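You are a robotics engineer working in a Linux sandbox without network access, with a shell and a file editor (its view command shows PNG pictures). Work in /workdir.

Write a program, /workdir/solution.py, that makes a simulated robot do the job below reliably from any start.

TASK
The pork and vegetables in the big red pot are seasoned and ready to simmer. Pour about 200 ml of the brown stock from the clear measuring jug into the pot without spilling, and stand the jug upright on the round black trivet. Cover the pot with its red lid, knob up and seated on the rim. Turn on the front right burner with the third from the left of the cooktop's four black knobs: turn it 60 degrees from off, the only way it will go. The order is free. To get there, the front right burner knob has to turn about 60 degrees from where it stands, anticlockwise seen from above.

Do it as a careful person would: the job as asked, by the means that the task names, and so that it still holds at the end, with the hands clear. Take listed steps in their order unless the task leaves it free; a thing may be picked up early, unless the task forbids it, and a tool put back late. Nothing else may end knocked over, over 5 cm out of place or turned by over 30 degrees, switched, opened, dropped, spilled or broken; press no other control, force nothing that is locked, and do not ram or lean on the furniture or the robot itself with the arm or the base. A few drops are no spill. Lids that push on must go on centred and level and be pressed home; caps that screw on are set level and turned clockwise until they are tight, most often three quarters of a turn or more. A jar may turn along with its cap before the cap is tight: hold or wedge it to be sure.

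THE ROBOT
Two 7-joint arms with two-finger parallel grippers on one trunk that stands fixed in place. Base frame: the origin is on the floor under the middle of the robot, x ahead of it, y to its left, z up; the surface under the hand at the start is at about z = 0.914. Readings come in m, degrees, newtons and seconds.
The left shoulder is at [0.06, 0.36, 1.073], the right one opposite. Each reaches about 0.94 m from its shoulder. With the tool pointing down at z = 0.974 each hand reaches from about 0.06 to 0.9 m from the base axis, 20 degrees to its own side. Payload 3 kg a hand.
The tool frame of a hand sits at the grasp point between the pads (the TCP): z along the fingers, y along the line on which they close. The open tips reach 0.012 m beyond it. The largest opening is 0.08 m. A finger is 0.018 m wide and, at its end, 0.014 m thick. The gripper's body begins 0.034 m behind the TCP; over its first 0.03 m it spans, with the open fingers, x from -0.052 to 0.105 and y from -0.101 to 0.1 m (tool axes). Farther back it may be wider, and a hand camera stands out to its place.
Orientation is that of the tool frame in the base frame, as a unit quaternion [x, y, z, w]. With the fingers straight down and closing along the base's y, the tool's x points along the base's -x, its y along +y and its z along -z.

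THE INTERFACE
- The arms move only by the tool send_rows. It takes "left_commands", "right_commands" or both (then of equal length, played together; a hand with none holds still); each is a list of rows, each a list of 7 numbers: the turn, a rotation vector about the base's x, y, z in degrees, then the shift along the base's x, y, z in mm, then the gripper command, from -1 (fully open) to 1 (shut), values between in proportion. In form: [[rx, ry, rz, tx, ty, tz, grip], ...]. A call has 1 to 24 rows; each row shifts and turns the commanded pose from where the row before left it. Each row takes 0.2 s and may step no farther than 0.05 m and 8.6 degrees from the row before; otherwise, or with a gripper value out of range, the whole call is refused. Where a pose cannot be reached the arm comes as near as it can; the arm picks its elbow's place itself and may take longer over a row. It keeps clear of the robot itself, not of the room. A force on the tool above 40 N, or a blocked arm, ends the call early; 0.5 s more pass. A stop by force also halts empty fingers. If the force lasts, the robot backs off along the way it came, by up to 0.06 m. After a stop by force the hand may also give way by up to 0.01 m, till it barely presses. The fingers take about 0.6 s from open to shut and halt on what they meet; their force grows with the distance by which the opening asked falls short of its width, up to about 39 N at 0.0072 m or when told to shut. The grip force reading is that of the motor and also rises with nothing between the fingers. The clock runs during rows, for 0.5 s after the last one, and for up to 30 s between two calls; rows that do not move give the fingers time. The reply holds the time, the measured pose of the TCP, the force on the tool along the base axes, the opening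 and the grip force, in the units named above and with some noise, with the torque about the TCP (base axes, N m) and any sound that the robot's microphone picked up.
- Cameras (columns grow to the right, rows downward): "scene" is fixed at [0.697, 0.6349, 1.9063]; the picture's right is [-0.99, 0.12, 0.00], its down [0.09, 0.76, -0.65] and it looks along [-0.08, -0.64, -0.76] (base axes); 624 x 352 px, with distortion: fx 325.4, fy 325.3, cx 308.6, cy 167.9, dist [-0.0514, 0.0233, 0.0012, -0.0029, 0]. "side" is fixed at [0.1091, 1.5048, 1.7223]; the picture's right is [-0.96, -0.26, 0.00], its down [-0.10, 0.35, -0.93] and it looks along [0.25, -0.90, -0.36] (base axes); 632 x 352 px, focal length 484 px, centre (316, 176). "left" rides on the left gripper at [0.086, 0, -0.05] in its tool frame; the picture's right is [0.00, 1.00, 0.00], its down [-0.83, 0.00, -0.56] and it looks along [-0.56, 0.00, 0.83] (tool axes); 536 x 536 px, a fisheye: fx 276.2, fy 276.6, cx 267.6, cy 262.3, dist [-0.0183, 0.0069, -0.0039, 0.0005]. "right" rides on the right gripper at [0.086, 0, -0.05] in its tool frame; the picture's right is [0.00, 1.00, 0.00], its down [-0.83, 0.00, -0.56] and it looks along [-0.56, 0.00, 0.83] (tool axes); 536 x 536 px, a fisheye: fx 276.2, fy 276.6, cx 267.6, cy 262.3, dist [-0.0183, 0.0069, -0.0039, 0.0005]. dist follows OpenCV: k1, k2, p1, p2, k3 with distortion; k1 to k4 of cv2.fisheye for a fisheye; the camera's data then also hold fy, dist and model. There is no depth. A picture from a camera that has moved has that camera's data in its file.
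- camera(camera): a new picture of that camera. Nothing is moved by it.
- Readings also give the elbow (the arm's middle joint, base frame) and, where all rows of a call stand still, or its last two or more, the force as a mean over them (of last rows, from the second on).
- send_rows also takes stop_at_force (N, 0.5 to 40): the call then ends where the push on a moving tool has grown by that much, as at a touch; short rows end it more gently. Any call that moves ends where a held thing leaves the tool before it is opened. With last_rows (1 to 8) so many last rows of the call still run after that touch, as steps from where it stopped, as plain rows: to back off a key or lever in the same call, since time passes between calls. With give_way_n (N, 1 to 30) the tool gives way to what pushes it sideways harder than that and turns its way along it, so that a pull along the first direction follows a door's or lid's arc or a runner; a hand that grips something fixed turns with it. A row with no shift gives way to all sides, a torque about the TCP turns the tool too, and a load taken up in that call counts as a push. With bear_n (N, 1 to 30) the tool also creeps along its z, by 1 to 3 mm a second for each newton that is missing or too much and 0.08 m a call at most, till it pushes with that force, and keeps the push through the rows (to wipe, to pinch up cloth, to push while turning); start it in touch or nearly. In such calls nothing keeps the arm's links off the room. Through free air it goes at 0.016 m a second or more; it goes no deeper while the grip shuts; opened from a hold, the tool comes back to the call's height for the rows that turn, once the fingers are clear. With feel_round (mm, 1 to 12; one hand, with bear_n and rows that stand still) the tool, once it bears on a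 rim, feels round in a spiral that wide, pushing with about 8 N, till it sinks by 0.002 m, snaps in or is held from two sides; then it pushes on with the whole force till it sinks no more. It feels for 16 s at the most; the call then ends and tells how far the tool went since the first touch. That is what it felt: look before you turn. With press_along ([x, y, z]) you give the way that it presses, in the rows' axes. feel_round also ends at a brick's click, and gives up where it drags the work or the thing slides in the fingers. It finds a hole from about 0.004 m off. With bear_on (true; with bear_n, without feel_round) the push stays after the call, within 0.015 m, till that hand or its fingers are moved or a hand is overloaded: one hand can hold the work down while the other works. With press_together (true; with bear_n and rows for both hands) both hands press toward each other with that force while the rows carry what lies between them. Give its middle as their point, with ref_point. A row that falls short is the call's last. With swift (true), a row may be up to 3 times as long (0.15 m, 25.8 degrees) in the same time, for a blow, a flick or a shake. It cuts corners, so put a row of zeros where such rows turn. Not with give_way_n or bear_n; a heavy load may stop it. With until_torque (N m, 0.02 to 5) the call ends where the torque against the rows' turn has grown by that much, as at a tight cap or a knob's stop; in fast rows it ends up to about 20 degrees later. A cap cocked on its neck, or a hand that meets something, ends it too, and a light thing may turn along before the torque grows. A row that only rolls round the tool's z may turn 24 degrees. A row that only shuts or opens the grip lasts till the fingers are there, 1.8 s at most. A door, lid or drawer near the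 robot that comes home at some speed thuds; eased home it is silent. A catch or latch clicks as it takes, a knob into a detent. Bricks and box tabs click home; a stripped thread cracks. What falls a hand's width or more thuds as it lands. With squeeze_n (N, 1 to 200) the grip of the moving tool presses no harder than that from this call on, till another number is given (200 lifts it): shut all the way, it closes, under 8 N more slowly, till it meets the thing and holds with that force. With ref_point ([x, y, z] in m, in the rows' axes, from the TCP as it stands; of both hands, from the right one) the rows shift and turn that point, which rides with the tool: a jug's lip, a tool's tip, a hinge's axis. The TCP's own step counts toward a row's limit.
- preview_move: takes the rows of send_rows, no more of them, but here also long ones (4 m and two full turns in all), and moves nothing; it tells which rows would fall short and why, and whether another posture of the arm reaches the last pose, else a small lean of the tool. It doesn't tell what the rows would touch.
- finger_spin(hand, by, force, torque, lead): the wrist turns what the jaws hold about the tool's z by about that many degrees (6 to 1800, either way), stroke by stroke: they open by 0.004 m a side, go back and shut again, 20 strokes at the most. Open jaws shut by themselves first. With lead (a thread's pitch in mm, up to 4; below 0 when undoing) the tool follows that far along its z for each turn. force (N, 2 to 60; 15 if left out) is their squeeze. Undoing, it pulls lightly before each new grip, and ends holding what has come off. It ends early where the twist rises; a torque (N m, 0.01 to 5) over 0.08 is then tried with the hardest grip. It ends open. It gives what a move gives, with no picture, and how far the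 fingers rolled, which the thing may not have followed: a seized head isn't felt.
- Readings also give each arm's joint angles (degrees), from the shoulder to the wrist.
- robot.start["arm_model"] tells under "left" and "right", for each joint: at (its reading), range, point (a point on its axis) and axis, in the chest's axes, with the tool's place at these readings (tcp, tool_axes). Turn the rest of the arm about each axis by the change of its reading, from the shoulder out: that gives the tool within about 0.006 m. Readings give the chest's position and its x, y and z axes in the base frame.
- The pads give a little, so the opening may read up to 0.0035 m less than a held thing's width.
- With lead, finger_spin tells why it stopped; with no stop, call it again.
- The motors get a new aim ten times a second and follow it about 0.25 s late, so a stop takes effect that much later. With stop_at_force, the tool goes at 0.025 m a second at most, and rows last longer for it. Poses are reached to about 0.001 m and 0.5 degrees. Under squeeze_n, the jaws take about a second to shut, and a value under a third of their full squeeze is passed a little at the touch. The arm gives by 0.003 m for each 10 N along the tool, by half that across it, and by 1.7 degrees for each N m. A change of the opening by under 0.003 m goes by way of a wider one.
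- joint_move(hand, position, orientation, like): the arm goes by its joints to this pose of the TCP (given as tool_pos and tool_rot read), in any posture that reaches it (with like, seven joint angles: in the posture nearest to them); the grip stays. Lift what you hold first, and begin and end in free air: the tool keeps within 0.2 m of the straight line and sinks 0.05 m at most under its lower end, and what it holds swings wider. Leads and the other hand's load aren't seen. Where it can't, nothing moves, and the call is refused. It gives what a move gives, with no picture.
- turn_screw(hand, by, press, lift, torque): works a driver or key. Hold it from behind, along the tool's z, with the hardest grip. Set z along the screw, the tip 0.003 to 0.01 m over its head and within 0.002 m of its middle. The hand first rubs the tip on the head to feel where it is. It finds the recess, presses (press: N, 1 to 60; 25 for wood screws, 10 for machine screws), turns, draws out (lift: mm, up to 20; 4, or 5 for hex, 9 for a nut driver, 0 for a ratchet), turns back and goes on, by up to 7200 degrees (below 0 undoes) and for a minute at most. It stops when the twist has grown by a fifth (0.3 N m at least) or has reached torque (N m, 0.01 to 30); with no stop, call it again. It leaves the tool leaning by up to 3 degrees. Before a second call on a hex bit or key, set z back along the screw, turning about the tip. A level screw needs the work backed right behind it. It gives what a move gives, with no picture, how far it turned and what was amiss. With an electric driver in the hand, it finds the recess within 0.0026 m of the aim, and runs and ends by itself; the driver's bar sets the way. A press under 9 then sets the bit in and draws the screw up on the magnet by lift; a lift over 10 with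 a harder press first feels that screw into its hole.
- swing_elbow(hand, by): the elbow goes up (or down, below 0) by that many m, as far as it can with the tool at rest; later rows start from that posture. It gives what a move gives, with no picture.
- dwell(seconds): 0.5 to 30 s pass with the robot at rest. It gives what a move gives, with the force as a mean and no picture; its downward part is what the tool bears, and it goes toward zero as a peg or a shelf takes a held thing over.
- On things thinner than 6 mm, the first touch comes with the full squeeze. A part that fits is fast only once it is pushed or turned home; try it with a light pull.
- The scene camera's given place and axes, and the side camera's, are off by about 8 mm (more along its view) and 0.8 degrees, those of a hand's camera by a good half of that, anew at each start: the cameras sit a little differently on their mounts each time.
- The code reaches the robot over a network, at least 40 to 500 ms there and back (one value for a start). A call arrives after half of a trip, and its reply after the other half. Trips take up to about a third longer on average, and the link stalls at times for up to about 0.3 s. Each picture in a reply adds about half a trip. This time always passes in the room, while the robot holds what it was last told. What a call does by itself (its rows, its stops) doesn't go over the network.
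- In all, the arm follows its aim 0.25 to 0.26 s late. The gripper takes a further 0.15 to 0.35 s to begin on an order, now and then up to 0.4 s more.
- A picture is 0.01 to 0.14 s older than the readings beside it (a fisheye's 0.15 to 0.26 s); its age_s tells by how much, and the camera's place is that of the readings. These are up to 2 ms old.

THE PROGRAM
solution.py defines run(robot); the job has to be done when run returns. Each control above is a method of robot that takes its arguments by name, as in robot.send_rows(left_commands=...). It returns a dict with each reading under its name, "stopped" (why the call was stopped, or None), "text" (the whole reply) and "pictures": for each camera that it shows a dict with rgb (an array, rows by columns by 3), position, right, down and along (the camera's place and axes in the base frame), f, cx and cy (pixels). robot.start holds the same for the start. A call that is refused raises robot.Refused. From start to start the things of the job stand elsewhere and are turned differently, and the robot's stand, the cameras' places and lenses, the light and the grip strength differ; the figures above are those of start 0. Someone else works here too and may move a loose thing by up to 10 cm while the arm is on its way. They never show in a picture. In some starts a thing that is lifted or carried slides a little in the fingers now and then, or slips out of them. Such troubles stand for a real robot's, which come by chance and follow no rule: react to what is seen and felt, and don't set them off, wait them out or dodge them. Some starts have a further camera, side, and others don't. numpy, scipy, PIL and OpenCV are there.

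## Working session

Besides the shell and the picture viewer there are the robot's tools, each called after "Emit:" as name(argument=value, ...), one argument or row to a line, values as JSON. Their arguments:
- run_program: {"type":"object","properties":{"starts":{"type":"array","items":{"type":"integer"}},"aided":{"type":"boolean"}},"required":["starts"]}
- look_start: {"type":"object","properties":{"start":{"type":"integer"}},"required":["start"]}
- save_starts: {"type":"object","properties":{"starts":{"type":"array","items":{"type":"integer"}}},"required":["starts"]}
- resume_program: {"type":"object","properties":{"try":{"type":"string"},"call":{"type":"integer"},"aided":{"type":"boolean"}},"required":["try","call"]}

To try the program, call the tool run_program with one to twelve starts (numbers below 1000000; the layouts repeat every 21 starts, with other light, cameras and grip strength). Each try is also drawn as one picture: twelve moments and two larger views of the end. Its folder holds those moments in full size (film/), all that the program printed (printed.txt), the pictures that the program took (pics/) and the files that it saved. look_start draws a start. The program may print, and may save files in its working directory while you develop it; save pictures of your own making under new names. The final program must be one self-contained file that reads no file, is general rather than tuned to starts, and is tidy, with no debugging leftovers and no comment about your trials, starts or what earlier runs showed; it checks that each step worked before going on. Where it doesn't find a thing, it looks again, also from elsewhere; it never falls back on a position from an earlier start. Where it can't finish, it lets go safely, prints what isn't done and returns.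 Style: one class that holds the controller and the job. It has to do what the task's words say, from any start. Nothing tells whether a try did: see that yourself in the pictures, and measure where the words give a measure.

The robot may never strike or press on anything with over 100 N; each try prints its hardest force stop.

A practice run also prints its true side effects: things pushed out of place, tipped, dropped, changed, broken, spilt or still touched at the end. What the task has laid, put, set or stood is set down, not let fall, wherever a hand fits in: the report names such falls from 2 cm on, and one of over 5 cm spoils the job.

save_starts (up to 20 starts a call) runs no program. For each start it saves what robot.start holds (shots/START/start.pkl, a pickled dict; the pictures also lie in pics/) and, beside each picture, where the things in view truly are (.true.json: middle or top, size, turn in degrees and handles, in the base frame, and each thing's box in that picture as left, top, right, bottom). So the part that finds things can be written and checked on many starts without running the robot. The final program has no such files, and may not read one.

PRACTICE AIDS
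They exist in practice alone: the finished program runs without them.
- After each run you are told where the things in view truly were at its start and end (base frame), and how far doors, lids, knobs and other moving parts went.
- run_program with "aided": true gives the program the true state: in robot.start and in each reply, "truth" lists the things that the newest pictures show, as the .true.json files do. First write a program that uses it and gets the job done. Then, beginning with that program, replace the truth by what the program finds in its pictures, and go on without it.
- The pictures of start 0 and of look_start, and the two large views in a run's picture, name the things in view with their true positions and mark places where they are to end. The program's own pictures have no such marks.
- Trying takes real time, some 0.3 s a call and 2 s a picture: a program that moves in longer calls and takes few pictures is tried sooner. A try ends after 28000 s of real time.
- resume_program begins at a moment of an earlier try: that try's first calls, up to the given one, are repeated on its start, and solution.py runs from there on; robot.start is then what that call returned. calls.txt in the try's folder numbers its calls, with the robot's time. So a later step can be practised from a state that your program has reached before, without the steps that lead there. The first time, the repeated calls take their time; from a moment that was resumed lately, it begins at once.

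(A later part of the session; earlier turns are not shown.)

```bash
cd /workdir; ls; ls dev; cat dev/mk.sh; wc -l dev/head.py dev/motion.py dev/vision.py dev/find.py dev/job.py; cat dev/head.py dev/motion.py
```

```text
dev
pics
runs
shots
solution.py
start0
summ.py
v
aided.py
build.sh
c2.py
calib.py
calib2.py
clean.py
collect.py
digest.py
e1.py
e2.py
e3.py
e4.py
e5.py
e6.py
e7.py
fake.py
fake2.py
find.py
ft.sh
head.py
head_old.py
job.py
k1.py
k2.py
k3.py
k4.py
kin.py
lab.py
lib.py
mk.sh
mont.py
motion.py
motion_old.py
show.py
spy.py
spy2.py
t1.py
t10.py
t11.py
t12.py
t13.py
t14.py
t15.py
t2.py
t3.py
t4.py
t5.py
t6.py
t7.py
t8.py
t9.py
vis.py
vision.py
vision_old.py
#!/bin/bash
# mk.sh: clean build;  mk.sh dev: with logging wrapper
cd /workdir; cat dev/head.py dev/motion.py dev/vision.py dev/find.py dev/job.py > dev/clean.py
if [ "$1" = dev ]; then cat dev/clean.py dev/spy2.py > solution.py; elif [ "$1" = final ]; then cp dev/clean.py solution.py; fi
  140 dev/head.py
  254 dev/motion.py
  107 dev/vision.py
  112 dev/find.py
  416 dev/job.py
 1029 total
"""Pour stock into the pot, stand the jug on the trivet, cover the pot and turn on the burner.

The right arm does the whole job and finds the things with the camera on its hand.
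Lengths are in m and angles in degrees, but joint angles and rotation vectors are in radians.
"""
import collections
import itertools

import cv2
import numpy as np
from scipy.optimize import least_squares
from scipy.spatial.transform import Rotation

ORIGIN = np.zeros(3)
UP = np.array([0.0, 0.0, 1.0])
HEADINGS = Rotation.from_euler('z', np.arange(360)[:, None], degrees=True).as_matrix()
ATTEMPTS = 5

# The hand: its camera and the outer tip corners of its open pads, in the tool frame.
CAMERA = np.array([0.086, 0.0, -0.05])
CAMERA_AXES = np.array([[0.0, -0.827, -0.5622], [1.0, 0.0, 0.0], [0.0, -0.5622, 0.827]])
PAD_CORNERS = np.array([[0.009, 0.0492, 0.009], [0.009, -0.0492, 0.009]])
OPEN = 0.08

# The counter in front of the robot, and the camera's places and the hand's turns that show all of it.
COUNTER = 0.914
WORKTOP, WORKTOP_REACH = np.array([0.7, -0.08, COUNTER]), 0.55
SWEEP = [((0.47, -0.27, 1.33), (0, -10, 0)), ((0.50, -0.16, 1.31), (0, 0, -90)),
         ((0.45, 0.08, 1.28), (15, 40, 180)), ((0.55, -0.15, 1.32), (-5, 45, 180))]

# Sizes of the things. The jug's frame has x toward the spout and z up from its foot.
JUG_LIP = np.array([0.072, 0.0, 0.145])
JUG_TOE = np.array([0.047, 0.0, 0.0])
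JUG_GRASP = np.array([-0.086, 0.0, 0.127])
JUG_TAPER = 0.09
HANDLE_WIDTH = 0.022
TRIVET_HEIGHT = 0.018
POT_HEIGHT = 0.140
LID_SEAT = 0.136
LID_GRASP = 0.060
LID_KNOB_WIDTH = 0.054
KNOB_GRASP = 0.027
KNOB_WIDTH = 0.010
KNOB_TURN = 60

# The stock. The jug hangs in balance from its handle at one tilt, and begins to pour at another.
POUR_ML = 200
ML_WEIGHT = 0.00981
ML_PER_DEGREE = 27
ML_PER_M = 7500
BALANCE_TILT = 52
LEVER_PER_DEGREE = 0.0016
FLOW_TILT = 55

# Weights on the logarithms of red, green and blue.
BRIGHT = np.array([0.3, 0.5, 0.2])
RED = np.array([1.0, -0.7, -0.3])
YELLOW = np.array([0.4, 0.6, -1.0])

# A round edge: its radius, its height over the thing's foot, and the colour in which it falls off outward.
Ring = collections.namedtuple('Ring', 'radius height colour')
RINGS = {'jug': [Ring(0.0517, 0.0615, YELLOW - 0.5 * BRIGHT)],
         'trivet': [Ring(0.0907, 0.0147, -0.7 * BRIGHT)],
         'lid': [Ring(0.1346, 0.0094, RED - 0.3 * BRIGHT), Ring(0.0272, 0.0644, -RED)],
         'pot': [Ring(0.1321, 0.1388, YELLOW + 0.4 * BRIGHT)],
         'knob': [Ring(0.0185, 0.0044, -0.5 * BRIGHT)]}


def way(heading):
    """Level unit vector at a heading."""
    return np.array([np.cos(np.radians(heading)), np.sin(np.radians(heading)), 0.0])


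def wrap(angle):
    return (angle + 180) % 360 - 180


def apart(a, b):
    """Level distance between two points."""
    return np.hypot(a[0] - b[0], a[1] - b[1])


def tipped(heading, tilt=0.0):
    """Axes of a thing that faces a heading and is tipped forward by tilt."""
    return Rotation.from_euler('ZY', [heading, tilt], degrees=True).as_matrix()


def facing(axes):
    """Heading and forward tilt of a thing with these axes."""
    return Rotation.from_matrix(axes).as_euler('ZYX', degrees=True)[:2]


def hand(heading, lean=0.0, roll=180.0):
    """Tool axes: fingers down, leaned toward a heading; roll 180 puts the camera on that side."""
    return Rotation.from_euler('ZYZ', [heading, 180 - lean, roll], degrees=True).as_matrix()


def turn_of(matrix):
    return Rotation.from_matrix(matrix).as_rotvec()


def turned(vector):
    return cv2.Rodrigues(np.asarray(vector, float))[0]


def summit(values, at):
    """Where the parabola through a local maximum and its neighbours peaks."""
    before, top, after = values[at - 1:at + 2]
    return at + 0.5 * (after - before) / max(2 * top - before - after, 1e-9)


class Cook:
    """Controller of the right arm and its camera, and the job done with them."""

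    def __init__(self, robot):
        self.robot = robot
        self.now = robot.start
        self.jaws = -1.0

        model = robot.start['arm_model']['right']
        chest = np.array(robot.start['chest position'])
        self.home = np.radians(model['at'])
        self.limits = np.radians(model['range'])
        self.pivots = np.array(model['point']) + chest
        self.axes = np.array(model['axis']) / np.linalg.norm(model['axis'], axis=1)[:, None]
        self.tool = np.array(model['tcp']) + chest, Rotation.from_matrix(np.array(model['tool_axes']).T).as_matrix()

        pos, rot = self.pose()
        self.camera_shift = pos + rot @ CAMERA - robot.start['pictures']['right']['position']
        self.mount = np.zeros(6)        # shift and turn of the camera on its mount
        self.album = []                 # the pictures from which those are found

        self.rings = dict(RINGS)
        self.places = {}                # where each thing's foot was last seen
        self.doubted = ORIGIN           # the last place that a close look did not bear out
        self.engaged = False            # whether the fingers are around something
        self.load = None                # the name of what the hand carries
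        self.held = ORIGIN, np.eye(3)   # its foot and axes in the tool frame
        self.full_weight = None
        self.knob_off = None
    # ------------------------------------------------------------------ kinematics

    def forward(self, joints):
        """Tool position and axes, the joints' places and the Jacobian at these joint angles."""
        rot, shift = np.eye(3), np.zeros(3)
        places, axes = np.empty((7, 3)), np.empty((7, 3))
        for i in range(7):
            places[i], axes[i] = rot @ self.pivots[i] + shift, rot @ self.axes[i]
            rot = rot @ turned(self.axes[i] * (joints[i] - self.home[i]))
            shift = places[i] - rot @ self.pivots[i]
        tip = rot @ self.tool[0] + shift
        return tip, rot @ self.tool[1], places, np.vstack([np.cross(axes, tip - places).T, 0.3 * axes.T])

    def reach(self, joints, pos, rot):
        """The joint angles nearest to the given ones that bring the tool to a pose, or None."""
        for _ in range(30):
            tip, axes, _, jac = self.forward(joints)
            miss = np.r_[pos - tip, 0.3 * turn_of(rot @ axes.T)]
            if np.linalg.norm(miss) < 0.0005:
                middle = self.limits.mean(1)
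                return middle + np.radians(wrap(np.degrees(joints - middle)))
            step = jac.T @ np.linalg.solve(jac @ jac.T + 2e-4 * np.eye(6), miss)
            joints = joints + step * min(1.0, 0.4 / np.abs(step).max())
        return None

    def clearance(self, joints):
        """How far a posture is from joint stops, the wall, the counter and the robot: about degrees."""
        places = self.forward(joints)[2]
        shoulder, elbow, wrist = places[0], places[3], places[4]
        forearm = np.linspace(elbow, wrist, 4)[:, :2]
        return min(np.degrees(np.minimum(joints - self.limits[:, 0], self.limits[:, 1] - joints).min()),
                   0.27 * (150 - abs(np.degrees(joints[2]))),
                   500 * (elbow[1] - shoulder[1] + 0.045),
                   300 * (elbow[2] - shoulder[2] - 0.05),
                   500 * (wrist[2] - COUNTER - 0.12),
                   300 * (np.linalg.norm(forearm - [-0.04, 0.0], axis=1).min() - 0.14),
                   300 * (np.linalg.norm(forearm - shoulder[:2] * [1, -1], axis=1).min() - 0.16))

    def follow(self, joints, stops):
        """The least clearance, and the last posture, when rows lead the tool from this posture through the poses."""
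        least = min(self.clearance(joints), 24.0)
        for a, b in zip(stops, stops[1:]):
            count = 1 + int(max(np.linalg.norm(b[0] - a[0]) / 0.025, np.linalg.norm(turn_of(b[1] @ a[1].T)) / 0.1))
            for pose in self.line(a, b, np.arange(1, count + 1) / count):
                after = self.reach(joints, *pose)
                if after is None or np.abs(after - joints).max() > 1.0 or least < -20:
                    return -50.0, joints
                joints, least = after, min(least, self.clearance(after))
        return least, joints

    def posture(self, stops, anew=True, now=None):
        """The rating and joint angles of the posture at the first pose from which rows best follow the others.

        Without anew, only postures count into which the elbow can swing from the present one."""
        pose = stops[0]
        now = np.radians(self.now['right_joint angles']) if now is None else now
        floor = min(self.clearance(now), 8.0) - 3
        usual = np.radians([self.bearing(pose[0]) - 20, 5, 30, 110, -30, 70, -45])
        usual[6] -= turn_of(self.forward(usual)[1].T @ pose[1])[2]
        options = []
        for seed in (now, usual) if anew else (now,):
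            first = self.reach(seed, *pose)
            for sign in (1, -1):
                joints, along = first, None
                for _ in range(12):
                    if joints is None:
                        break
                    clear = self.clearance(joints)
                    if clear < floor and not anew:
                        break
                    options.append((min(clear, 24.0) - 3 * np.linalg.norm(joints - now), joints))
                    free = np.linalg.svd(self.forward(joints)[3])[2][-1]
                    along = free * (sign * np.sign(free[2]) if along is None else np.sign(free @ along))
                    joints = self.reach(joints + 0.25 * along, *pose)
        best = -np.inf, -50.0, None
        for bound, joints in sorted(options, key=lambda option: -option[0]):
            if bound <= best[0]:
                break
            rating = self.follow(joints, stops)[0]
            if rating - 3 * np.linalg.norm(joints - now) > best[0]:
                best = rating - 3 * np.linalg.norm(joints - now), rating, joints
        return best[1:]

    def easiest(self, plan, options):
        """The first option whose plan of poses leaves the arm plenty of room, or else the one that leaves most."""
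        ratings = []
        for option in options:
            ratings.append(self.posture(plan(option))[0])
            if ratings[-1] > 12:
                break
        return options[int(np.argmax(ratings))]

    def hops(self, first, last, slack):
        """Postures up to the last one, so close together that the tool stays within slack of a line."""
        middle = (first + last) / 2
        pos, rot = self.forward(middle)[:2]
        ends = self.forward(first), self.forward(last)
        aim = (ends[0][0] + ends[1][0]) / 2
        if np.linalg.norm(pos - aim) < slack:
            return [last]
        swing = turn_of(ends[1][1] @ ends[0][1].T)
        middle = self.reach(middle, aim, turned(swing / 2) @ ends[0][1] if np.linalg.norm(swing) < 1 else rot)
        if middle is None or np.linalg.norm(middle - first) >= np.linalg.norm(last - first):
            raise RuntimeError('the arm finds no way to %s' % np.round(ends[1][0], 2))
        return self.hops(first, middle, slack) + self.hops(middle, last, slack)

    # ------------------------------------------------------------------ motion

    def do(self, control, **arguments):
        """Calls a control of the robot and keeps its readings."""
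        try:
            self.now = getattr(self.robot, control)(**arguments)
        except self.robot.Refused as refusal:
            if 'may have moved' not in str(refusal):
                raise RuntimeError(refusal) from refusal
            self.now = self.robot.dwell(seconds=0.5)
        if self.load and self.now['right_gripper_width'] < HANDLE_WIDTH / 2:
            lost, self.load = self.load, None
            self.places[lost] = np.r_[self.held_point(ORIGIN)[0][:2], COUNTER]
            raise RuntimeError('the %s slipped out' % lost)

    def pose(self):
        return np.array(self.now['right_tool_pos']), Rotation.from_quat(self.now['right_tool_rot']).as_matrix()

    def bearing(self, point):
        """Heading from the right shoulder to a point."""
        return np.degrees(np.arctan2(point[1] - self.pivots[0][1], point[0] - self.pivots[0][0]))

    @staticmethod
    def line(start, end, shares, about=ORIGIN):
        """Tool poses between two poses, such that the tool's point about goes straight."""
        swing = turn_of(end[1] @ start[1].T)
        first, last = start[0] + start[1] @ about, end[0] + end[1] @ about
        rots = [turned(swing * share) @ start[1] for share in shares]
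        return [(first + share * (last - first) - rot @ about, rot) for share, rot in zip(shares, rots)]

    def travel(self, pos, rot, then=(), slack=0.025, anew=True):
        """Goes by the joints to a pose, into the posture that suits the poses that are to follow."""
        stops = [(np.asarray(pos), rot), *then]
        rating, goal = self.posture(stops, anew)
        if rating < -2:
            raise RuntimeError('the arm has no room at %s' % np.round(pos, 2))
        now = np.radians(self.now['right_joint angles'])
        for joints in self.hops(now, goal, slack) if np.abs(goal - now).max() > 0.02 else ():
            tip, axes = stops[0] if joints is goal else self.forward(joints)[:2]
            self.do('joint_move', hand='right', position=tip.tolist(), like=np.degrees(joints).tolist(),
                    orientation=Rotation.from_matrix(axes).as_quat().tolist())
            if self.now['stopped']:
                raise RuntimeError(self.now['stopped'])

    def make_room(self, *poses):
        """Swings the elbow, with the tool at rest, to where rows can lead through the poses."""
        self.travel(*self.pose(), then=poses, slack=0.006, anew=False)

    def move(self, pos, rot=None, about=ORIGIN, step=0.02, turn=3.0, **limits):
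        """Leads the tool to a pose by rows, easing in and out. Returns whether a touch ended the move."""
        start = self.pose()
        end = np.asarray(pos), start[1] if rot is None else rot
        path = self.line(start, end, np.linspace(0, 1, 11), about)
        length = 10 * max(np.linalg.norm(a[0] - b[0]) for a, b in zip(path, path[1:]))
        count = max(2.0, length / step, np.degrees(np.linalg.norm(turn_of(end[1] @ start[1].T))) / turn)
        calls = int(np.ceil(count / 16))
        eased = 0.5 - 0.5 * np.cos(np.linspace(0, np.pi, int(np.ceil(count / calls)) + 1))
        for left in range(calls, 0, -1):
            path = self.line(self.pose(), end, eased / left, about)
            rows = [[*np.degrees(turn_of(b[1] @ a[1].T)), *1000 * (b[0] - a[0]), self.jaws]
                    for a, b in zip(path, path[1:])]
            self.do('send_rows', right_commands=np.array(rows).tolist(), **limits)
            if self.now['stopped']:
                if 'stop_at_force' in limits:
                    return True
                raise RuntimeError(self.now['stopped'])
            if 'bear_n' not in limits and np.linalg.norm(self.pose()[0] - path[-1][0]) > 0.015:
                raise RuntimeError('the arm does not reach %s' % np.round(path[-1][0], 2))
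        return False

    def shift(self, by, **how):
        return self.move(self.pose()[0] + by, **how)

    def lead(self, goal, *then):
        """Moves a long way by rows. The elbow swings before it, and also at a halt if that leaves more room."""
        def rate(halt):
            rating, joints = self.posture([here, halt], anew=False)
            if rating < direct:
                return rating
            return min(rating, self.posture([halt, goal, *then], False, self.follow(joints, [here, halt])[1])[0])

        here = self.pose()
        direct = self.posture([here, goal, *then], anew=False)[0]
        if direct < 6:
            halts = self.line(here, goal, (0.33, 0.67))
            if self.load and direct < 0:
                outward = 0.08 * way(self.bearing(here[0]))
                halts += [(np.r_[here[0][:2], max(here[0][2], goal[0][2])] + sign * outward, here[1])
                          for sign in (1, -1) if here[0][2] > COUNTER + 0.24]
            ratings = [rate(halt) for halt in halts]
            if max(ratings) > max(direct + 2, -2):
                self.make_room(halts[np.argmax(ratings)])
                self.move(*halts[np.argmax(ratings)])
            elif direct < 0:
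                then = ()
        self.make_room(goal, *then)
        self.move(*goal)

    def grip(self, width, squeeze=200):
        self.jaws = 1 - 2 * width / OPEN
        self.do('send_rows', right_commands=[[0, 0, 0, 0, 0, 0, self.jaws]] * (1 if width else 3), squeeze_n=squeeze)

    def grasp(self, name, pose, width, squeeze=200):
        """Brings the open fingers to a pose and shuts them on a part of that width."""
        self.engaged = True
        if self.move(*pose, step=0.008, stop_at_force=6):
            raise RuntimeError('the fingers met something on their way to the %s' % name)
        self.grip(0, squeeze)
        if abs(self.now['right_gripper_width'] - width) > 0.005:
            raise RuntimeError('the fingers missed the %s' % name)

    def let_go(self, back=0.045, height=COUNTER + 0.22):
        """Opens the fingers, draws them back and lifts the hand clear of the things."""
        self.load = None
        if self.jaws == 1:
            self.grip(min(OPEN, self.now['right_gripper_width'] + 0.028))
        if self.engaged:
            self.engaged = False
            self.shift(-back * self.pose()[1][:, 2], step=0.012)
        pos, rot = self.pose()
        if pos[2] < height - 0.01:
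            aside = 0.03 * way(135) if pos[0] > 0.55 else ORIGIN
            self.lead((np.r_[pos[:2], height] + aside, rot))

    def weigh(self, readings):
        """The mean weight of the load, and its mean moment about the line on which the fingers close."""
        total = np.zeros(2)
        for _ in range(readings):
            self.do('dwell', seconds=0.8)
            total += -self.now['right_mean force'][2], self.pose()[1][:, 1] @ self.now['right_moment']
        return total / readings

    def hold(self, pose, foot, axes):
        """Notes how a thing with this foot and these axes lies in the tool at a pose."""
        self.held = pose[1].T @ (foot - pose[0]), pose[1].T @ axes

    def held_point(self, point):
        """Where a point of the held thing is, and the thing's axes."""
        pos, rot = self.pose()
        return pos + rot @ (self.held[0] + self.held[1] @ point), rot @ self.held[1]

    def tool_for(self, point, target, axes):
        """The tool pose that puts a point of the held thing at a target, with the thing turned to these axes."""
        rot = axes @ self.held[1].T
        return target - rot @ (self.held[0] + self.held[1] @ point), rot

    def carry(self, point, target, axes, **how):
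        return self.move(*self.tool_for(point, target, axes), about=self.held[0] + self.held[1] @ point, **how)
```

```bash
cd /workdir; cat dev/job.py
```

```text
    # ------------------------------------------------------------------ looking for things

    def view(self, target, back=0.0, side=0.0, height=0.33):
        """A picture of a place from above, with the camera at least that far back and that far to the left."""
        def plan(option):
            far, heading = back + option[0], self.bearing(target) + option[1]
            rot = hand(heading, 22 + np.degrees(np.arctan2(far, height)))
            return [(target - far * way(heading) + side * way(heading + 90) + height * UP - rot @ CAMERA, rot)]

        self.travel(*plan(self.easiest(plan, list(itertools.product((0, 0.08, 0.16), (-50, -30, -70, -10)))))[0])
        return self.look()

    def sweep(self, attempt):
        """Pictures of the whole worktop, taken from other places at each attempt."""
        aside = 0.05 * way(100 * attempt) + 0.02 * UP if attempt else ORIGIN
        pictures = []
        for camera, turns in SWEEP:
            self.travel(camera + aside - hand(*turns) @ CAMERA, hand(*turns))
            pictures.append(self.look())
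        return pictures

    def spot(self, name, pictures, anywhere=False):
        """Notes where a thing shows, near its last place or anywhere. Returns whether it shows."""
        near, reach = (WORKTOP, WORKTOP_REACH) if anywhere else (self.places[name], 0.13)
        score, foot = self.candidates(pictures, self.rings[name], near, reach)[0]
        if score > 0.22:
            self.places[name] = foot
        return score > 0.22

    def seek(self, name):
        """Looks down on a thing where it was last seen, or else where a sweep finds it. Returns the picture."""
        self.grip(OPEN)
        for attempt in range(3):
            if attempt == 0 or self.spot(name, self.sweep(attempt), anywhere=True):
                picture = self.view(self.places[name], back=0.04 * attempt)
                if self.spot(name, [picture]):
                    return picture
        raise RuntimeError('the %s is not to be seen' % name)

    def confirm(self, name):
        """Checks from close by that a thing is still at its place, and returns its foot as seen from here.

        A place that was doubted once and has since been found again from afar is trusted."""
        place = self.places[name]
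        foot, _, agree = self.fit([self.look()], self.rings[name], place)
        if agree > 0.4 and apart(foot, place) < 0.006:
            return foot
        if apart(place, self.doubted) < 0.005:
            return place
        self.doubted = place
        raise RuntimeError('the %s is no longer where it was' % name)

    def third_knob(self, pictures):
        """The foot of the third knob from the left, in the best row of four that is symmetric about its middle."""
        found = [knob for knob in self.candidates(pictures, RINGS['knob'], WORKTOP, WORKTOP_REACH, 8) if knob[0] > 0.25]
        for row in sorted(itertools.combinations(found, 4), key=lambda row: -sum(knob[0] for knob in row)):
            a, b, c, d = sorted((knob[1] for knob in row), key=lambda foot: -foot[1])
            if apart(a + d, b + c) < 0.015 and abs(np.cross(d - a, c - a)[2]) < 0.01 * apart(a, d):
                return c
        raise RuntimeError('the four knobs are not to be seen')

    def survey(self, attempt):
        """Takes the left hand out of the way, calibrates the camera and finds the things of the job."""
        step = 1000 * (np.array([0.25, 0.62, 1.35]) - self.now['left_tool_pos']) / 16
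        self.do('send_rows', left_commands=[[0, 0, 0, *step.tolist(), -1]] * 16)
        pictures = self.sweep(attempt)
        self.album += pictures
        if self.calibrate(self.album) < 20:
            raise RuntimeError('the pictures of the counter do not match')
        self.places['knob'] = self.third_knob(pictures)
        for name, views in ('jug', pictures), ('trivet', pictures), ('lid', pictures), ('pot', pictures[-1:]):
            if not self.spot(name, views, anywhere=True) and name not in self.places:
                raise RuntimeError('the %s is not to be seen' % name)

    # ------------------------------------------------------------------ the jug

    def study_jug(self):
        """Finds the jug's place from all round and returns its heading."""
        pictures = [self.seek('jug')]
        for back, side in (-0.055, -0.095), (-0.055, 0.095), (0.11, 0.0):
            pictures.append(self.view(self.places['jug'], back, side, 0.31))
        if len(self.album) < 8:
            self.album += pictures
            self.calibrate(self.album)
        self.places['jug'], _, agree = self.fit(pictures, self.rings['jug'], self.places['jug'])
        heading, lead = self.jug_heading(pictures, self.places['jug'])
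        if agree < 0.5 or lead < 2:
            raise RuntimeError('it is not clear how the jug stands')
        return heading

    def spin_jug(self, heading, goal):
        """Takes the handle from above and turns the jug on the spot, toward a heading."""
        foot = self.places['jug']

        def plan(option):
            pose = foot + tipped(heading) @ JUG_GRASP, hand(heading, 0, option[0])
            self.hold(pose, foot, tipped(heading))
            return [(pose[0] + 0.11 * UP, pose[1]),
                    *[self.tool_for(ORIGIN, foot, tipped(heading + part)) for part in np.linspace(0, option[1], 4)]]

        by = wrap(goal - heading)
        roll = 0 if by < 0 else 180
        roll, by = self.easiest(plan, [(roll, by), (180 - roll, by), (roll, by / 2), (180 - roll, by / 2)])
        above, *spin = plan((roll, by))
        self.travel(*above, then=spin)
        self.move(spin[0][0] + 0.045 * UP)
        self.confirm('jug')
        self.grasp('jug', spin[0], HANDLE_WIDTH)
        for part in by / 2, by:
            self.carry(ORIGIN, foot, tipped(heading + part), step=0.01, turn=5)
        self.let_go()

    def take_jug(self):
        """Turns the jug's handle to where the hand can take it from behind, takes it and lifts the jug."""
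        def plan(heading):
            foot, ahead = self.places['jug'], way(heading)
            pos, rot, toe = foot + tipped(heading) @ JUG_GRASP, hand(heading, 90), foot + JUG_TOE[0] * ahead
            self.hold((pos, rot), foot, tipped(heading))
            lift = [self.tool_for(JUG_TOE, toe + rise * UP, tipped(heading, tilt))
                    for rise, tilt in ((0.0, 17), (0.0, 33), (0.18, 39))]
            return [(pos - 0.05 * ahead + 0.08 * UP, hand(heading, 65)), (pos - 0.04 * ahead, rot), (pos, rot),
                    *lift, self.before_pot(0.17)]

        for _ in range(4):
            heading = self.study_jug()
            goals = list(self.bearing(self.places['jug']) + np.array([-65, -50, -80, -35, -95]))
            goal = self.easiest(plan, [heading] * int(abs(wrap(heading - goals[0])) < 15) + goals)
            if abs(wrap(heading - goal)) < 6:
                break
            self.spin_jug(heading, goal)
        else:
            raise RuntimeError('the jug does not turn')
        above, behind, *then = plan(heading)
        self.travel(*above, then=[behind, *then])
        self.confirm('jug')
        self.move(*behind)
        self.confirm('jug')
        self.grasp('jug', then[0], HANDLE_WIDTH)
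        self.load = 'jug'
        self.raise_jug()

    def raise_jug(self):
        """Tips the jug about its toe, so that it hangs nearly in balance, and lifts it higher than the pot."""
        toe, axes = self.held_point(JUG_TOE)
        heading = facing(axes)[0]
        self.carry(JUG_TOE, toe, tipped(heading, 33), step=0.008, turn=2.5)
        self.carry(JUG_TOE, toe + 0.02 * UP, tipped(heading, 35), step=0.008)
        toe[2] = COUNTER + POT_HEIGHT + 0.04
        self.lead(self.tool_for(JUG_TOE, toe, tipped(heading, 39)), self.before_pot(0.17))

    def feel_jug(self):
        """Weighs the jug, and tells from its moment whether it has turned in the fingers."""
        weight, moment = self.weigh(8)
        if weight < 1.0:
            raise RuntimeError('the hand does not bear the jug')
        slid = BALANCE_TILT + moment / weight / LEVER_PER_DEGREE - facing(self.held_point(ORIGIN)[1])[1]
        if abs(slid) > 2.5:
            turn = turned(np.radians(np.clip(slid, -20, 20)) * self.held[1][:, 1])
            self.held = turn @ self.held[0], turn @ self.held[1]
        return weight

    def before_pot(self, back):
        """The tool pose that holds the jug high up and short of the pot."""
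        heading = self.bearing(self.places['pot']) - 10
        lip = self.places['pot'] - back * way(heading) + (POT_HEIGHT + 0.15) * UP
        return self.tool_for(JUG_LIP, lip, tipped(heading, 39))

    def over_pot(self, tilt):
        """The lip, its place and the jug's axes for pouring; the lip sinks as the jug's wall rises off the rim."""
        heading = self.bearing(self.places['pot']) - 10
        height = POT_HEIGHT + np.interp(tilt, (44, 64), (0.080, 0.048))
        return JUG_LIP, self.places['pot'] - 0.065 * way(heading) + height * UP, tipped(heading, tilt)

    def pour_stock(self, attempt):
        """Pours in pulses and weighs the jug after each, so that the amount is approached from below."""
        if self.load is None:
            self.take_jug()
        self.lead(self.before_pot(0.17 + 0.02 * attempt))
        self.feel_jug()
        if not self.spot('pot', [self.look()]):
            raise RuntimeError('the pot is not to be seen')
        self.lead(self.before_pot(0.17), *[self.tool_for(*self.over_pot(tilt)) for tilt in (44, 69)])
        self.carry(*self.over_pot(44), step=0.014, turn=2)
        self.places['pot'] = self.confirm('pot')
        self.carry(*self.over_pot(49), step=0.01, turn=1.5)
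        weight = self.feel_jug()
        self.full_weight = self.full_weight or weight
        poured = (self.full_weight - weight) / ML_WEIGHT
        tilt = FLOW_TILT + max(poured + 10, 0.6 * POUR_ML) / ML_PER_DEGREE
        while poured < POUR_ML - 13:
            if tilt > 76:
                raise RuntimeError('only %.0f ml came out of the jug' % poured)
            self.carry(*self.over_pot(tilt), step=0.01, turn=2)
            self.weigh(2)
            self.carry(*self.over_pot(BALANCE_TILT), step=0.01)
            poured = (self.full_weight - self.weigh(8)[0]) / ML_WEIGHT
            tilt += min(3.3, (POUR_ML - poured) / ML_PER_DEGREE)
            full, sunk = RINGS['jug'][0], poured / ML_PER_M
            self.rings['jug'] = [Ring(full.radius - JUG_TAPER * sunk, full.height - sunk, full.colour)]
        print('Poured %.0f ml.' % poured)
        self.move(*self.before_pot(0.18))

    def landing(self, foot, heading):
        """The tool poses by which the jug is stood on a place and left there."""
        toe = foot + JUG_TOE[0] * way(heading)
        return [*[self.tool_for(JUG_TOE, toe + rise * UP, tipped(heading, 30)) for rise in (0.035, 0.0)],
                *[self.tool_for(ORIGIN, foot - back * way(heading), tipped(heading)) for back in (0.0, 0.045)]]

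    def landing_heading(self, foot):
        return self.easiest(lambda heading: self.landing(foot, heading),
                            self.bearing(foot) + np.array([-40, -30, -52, -64, -15, 0]))

    def set_down_jug(self, foot, heading):
        """Lowers the jug onto its toe, rolls it upright and lets go of it."""
        self.lead(*self.landing(foot, heading))
        toe = foot + JUG_TOE[0] * way(heading)
        touched = self.carry(JUG_TOE, toe - 0.01 * UP, tipped(heading, 30), step=0.004, stop_at_force=2.5)
        if not touched or self.held_point(JUG_TOE)[0][2] > toe[2] + 0.02:
            raise RuntimeError('the jug did not touch down where it should')
        down = dict(press_along=[0, 0, -1])
        for tilt in 15, 0:
            toe = self.held_point(JUG_TOE)[0]
            self.carry(JUG_TOE, toe, tipped(heading, tilt), step=0.005, turn=1.5, bear_n=1.5, **down)
        self.do('send_rows', right_commands=[[0, 0, 0, 0, 0, 0, self.jaws]] * 8, bear_n=3, **down)
        self.places['jug'] = np.r_[self.held_point(ORIGIN)[0][:2], foot[2]]
        self.let_go()

    def jug_on_trivet(self):
        if not self.spot('trivet', [self.seek('jug')]):
            self.seek('trivet')
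        return apart(self.places['jug'], self.places['trivet']) < 0.035

    def stand_jug(self, attempt):
        """Looks past the jug at the trivet, from afar and from close by, and stands the jug on it."""
        def top():
            return self.places['trivet'] + TRIVET_HEIGHT * UP

        def beside(back, side, height):
            toe = self.places['trivet'] - back * way(heading) - side * way(heading + 90) + height * UP
            return self.tool_for(JUG_TOE, toe, tipped(heading, 33))

        if self.load is None:
            if self.jug_on_trivet():
                return
            self.take_jug()
        heading = self.landing_heading(top())
        self.lead(beside(0.04, (0.15, 0.22, 0.1)[attempt % 3], 0.17), *self.landing(top(), heading))
        self.feel_jug()
        if not self.spot('trivet', [self.look()]):
            raise RuntimeError('the trivet is not to be seen')
        heading = self.landing_heading(top())
        self.lead(beside(0.02, 0.09, 0.07), *self.landing(top(), heading))
        self.feel_jug()
        self.set_down_jug(self.confirm('trivet') + TRIVET_HEIGHT * UP, heading)
        if not self.jug_on_trivet():
            raise RuntimeError('the jug is not on the trivet')

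    # ------------------------------------------------------------------ the lid

    def take_lid(self):
        """Takes the lid by its knob and lifts it."""
        def plan(heading):
            knob, rot = self.places['lid'] + LID_GRASP * UP, hand(heading, 55)
            return [(knob - 0.05 * rot[:, 2] + 0.02 * UP, rot), (knob, rot), self.lid_raised(knob, rot)]

        self.seek('lid')
        on_pot = self.places['lid'][2] > COUNTER + POT_HEIGHT / 2
        turns = np.array([-12, -25, 0] if on_pot else [-55, -40, -70, -25, -10])
        heading = self.easiest(plan, self.bearing(self.places['lid']) + turns)
        before, *then = plan(heading)
        self.travel(*before, then=then, slack=0.012)
        self.places['lid'] = self.confirm('lid')
        self.grasp('lid', plan(heading)[1], LID_KNOB_WIDTH)
        self.hold(self.pose(), self.pose()[0] - LID_GRASP * UP, tipped(heading))
        self.load = 'lid'
        self.shift(0.02 * UP + 0.005 * way(90), step=0.006)
        if self.weigh(1)[0] < 8:
            self.load = None
            raise RuntimeError('the hand does not bear the lid')
        self.lead(self.lid_raised(*self.pose()))

    @staticmethod
    def lid_raised(pos, rot):
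        """The tool pose above this one at which the lid clears the pot and stays off the wall on the right."""
        return np.array([pos[0], pos[1] + 0.025, COUNTER + POT_HEIGHT + LID_GRASP + 0.055]), rot

    def set_down_lid(self, foot, axes):
        """Lowers the lid until most of its weight is taken, and lets go of it."""
        self.carry(ORIGIN, foot + 0.016 * UP, axes, step=0.015)
        if not self.carry(ORIGIN, foot - 0.008 * UP, axes, step=0.003, stop_at_force=14):
            raise RuntimeError('the lid did not touch down')
        self.places['lid'] = foot
        self.let_go(back=0.08)

    def cover_pot(self, attempt):
        """Looks over the lid at the pot, from afar and from close by, and seats the lid on the rim."""
        def before(back, height):
            foot = self.places['pot'] - back * way(heading) + (LID_SEAT + height) * UP
            return self.tool_for(ORIGIN, foot, tipped(heading))

        if self.load is None:
            self.take_lid()
        heading = self.bearing(self.places['pot']) - 12
        self.lead(before(0.22 + 0.04 * (attempt % 3), 0.06))
        picture = self.look()
        if not self.spot('pot', [picture]):
            raise RuntimeError('the pot is not to be seen')
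        foot, axes, agree = self.fit([picture], RINGS['lid'], self.held_point(ORIGIN)[0], loose=True)
        if agree > 0.5:
            self.hold(self.pose(), foot, axes @ tipped(heading))
        self.lead(before(0.09, 0.03), before(0.0, 0.0))
        self.places['pot'] = self.confirm('pot')
        seat = self.places['pot'] + LID_SEAT * UP
        self.set_down_lid(seat, tipped(heading))
        foot, axes, agree = self.fit([self.look()], RINGS['lid'], seat, loose=True)
        if agree < 0.5 or apart(foot, seat) > 0.005 or foot[2] > seat[2] + 0.003 or axes[2, 2] < np.cos(np.radians(2)):
            raise RuntimeError('the lid is not seated on the rim')

    # ------------------------------------------------------------------ the knob

    def read_knob(self, attempt):
        """Looks down on the knob and returns the heading of its line."""
        rot = hand(-45, -15, 0)
        self.travel(self.places['knob'] + 0.05 * way(135 + 10 * attempt) + 0.21 * UP - rot @ CAMERA, rot)
        picture = self.look()
        score, foot = self.candidates([picture], RINGS['knob'], self.places['knob'], 0.025, 1)[0]
        if score < 0.3:
            raise RuntimeError('the knob is not to be seen')
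        self.places['knob'] = foot
        return self.knob_heading(picture, foot)

    def turn_on_burner(self, attempt):
        """Takes the knob's bar, with the hand leaned away from the pot, and turns it anticlockwise."""
        self.grip(KNOB_WIDTH + 0.025)
        self.travel(self.places['knob'] + 0.11 * way(125) + 0.25 * UP, hand(-45, 0, 0))
        heading = self.read_knob(attempt)
        self.knob_off = heading if self.knob_off is None else self.knob_off
        goal = self.knob_off + KNOB_TURN
        if abs(wrap(goal - heading)) > 7:
            bar = self.places['knob'] + KNOB_GRASP * UP
            first, last = hand(heading + 180, 15, 0), hand(goal + 180, 15, 0)
            self.travel(bar - 0.05 * first[:, 2], first, then=[(bar, first), (bar, last)], slack=0.01)
            self.grasp('knob', (bar, first), KNOB_WIDTH, squeeze=20)
            self.move(self.pose()[0], last, turn=4)
            self.let_go(height=COUNTER + 0.13)
            heading = self.read_knob(attempt)
        if abs(wrap(goal - heading)) > 7:
            raise RuntimeError('the knob stands %.0f degrees from off' % wrap(heading - self.knob_off))

    # ------------------------------------------------------------------ the job

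    def recover(self):
        """Brings the hand, and what it still carries, into free air."""
        self.do('dwell', seconds=0.5)
        if self.load == 'jug':
            self.raise_jug()
        elif self.load == 'lid':
            self.lead(self.lid_raised(*self.pose()))
        else:
            self.let_go()

    def free_hand(self, attempt):
        """Puts what the hand carries back where it was taken from, and draws the hand away."""
        if self.load == 'jug':
            foot = self.places['jug']
            heading = self.landing_heading(foot)
            self.lead(self.landing(foot + 0.14 * UP, heading)[0])
            self.set_down_jug(foot, heading)
        elif self.load == 'lid':
            foot = self.places['lid']
            axes = tipped(self.bearing(foot) - 40 + 10 * attempt)
            self.lead(self.tool_for(ORIGIN, np.r_[foot[:2], COUNTER + POT_HEIGHT + 0.05], axes))
            self.lead(self.tool_for(ORIGIN, foot + 0.03 * UP, axes), self.tool_for(ORIGIN, foot, axes))
            self.set_down_lid(foot, axes)
        self.let_go()
        self.travel(np.array([0.5, -0.2, 1.25]), hand(-20, 0, 0))

    def persist(self, step):
        """Tries a step until it works, a few times at most, and returns whether it did."""
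        for attempt in range(ATTEMPTS):
            try:
                if attempt:
                    self.recover()
                step(attempt)
                return True
            except (RuntimeError, self.robot.Refused) as trouble:
                print('Trouble: %s.' % trouble)
        return False

    def work(self):
        """Does the steps in turn. Without the stock in it, the pot is neither covered nor heated."""
        steps = {'finding the things': self.survey,
                 'pouring the stock': self.pour_stock,
                 'standing the jug on the trivet': self.stand_jug,
                 'covering the pot': self.cover_pot,
                 'turning on the burner': self.turn_on_burner}
        undone, go_on = [], True
        for name, step in steps.items():
            if not go_on:
                undone.append(name)
            elif not self.persist(step):
                undone.append(name)
                go_on = self.persist(self.clear_up) and step not in (self.survey, self.pour_stock)
        if go_on:
            self.persist(self.free_hand)
        print('Not done: %s.' % ', '.join(undone) if undone else 'The job is done.')

    def clear_up(self, attempt):
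        if not attempt:
            self.recover()
        self.free_hand(attempt)


def run(robot):
    Cook(robot).work()
```

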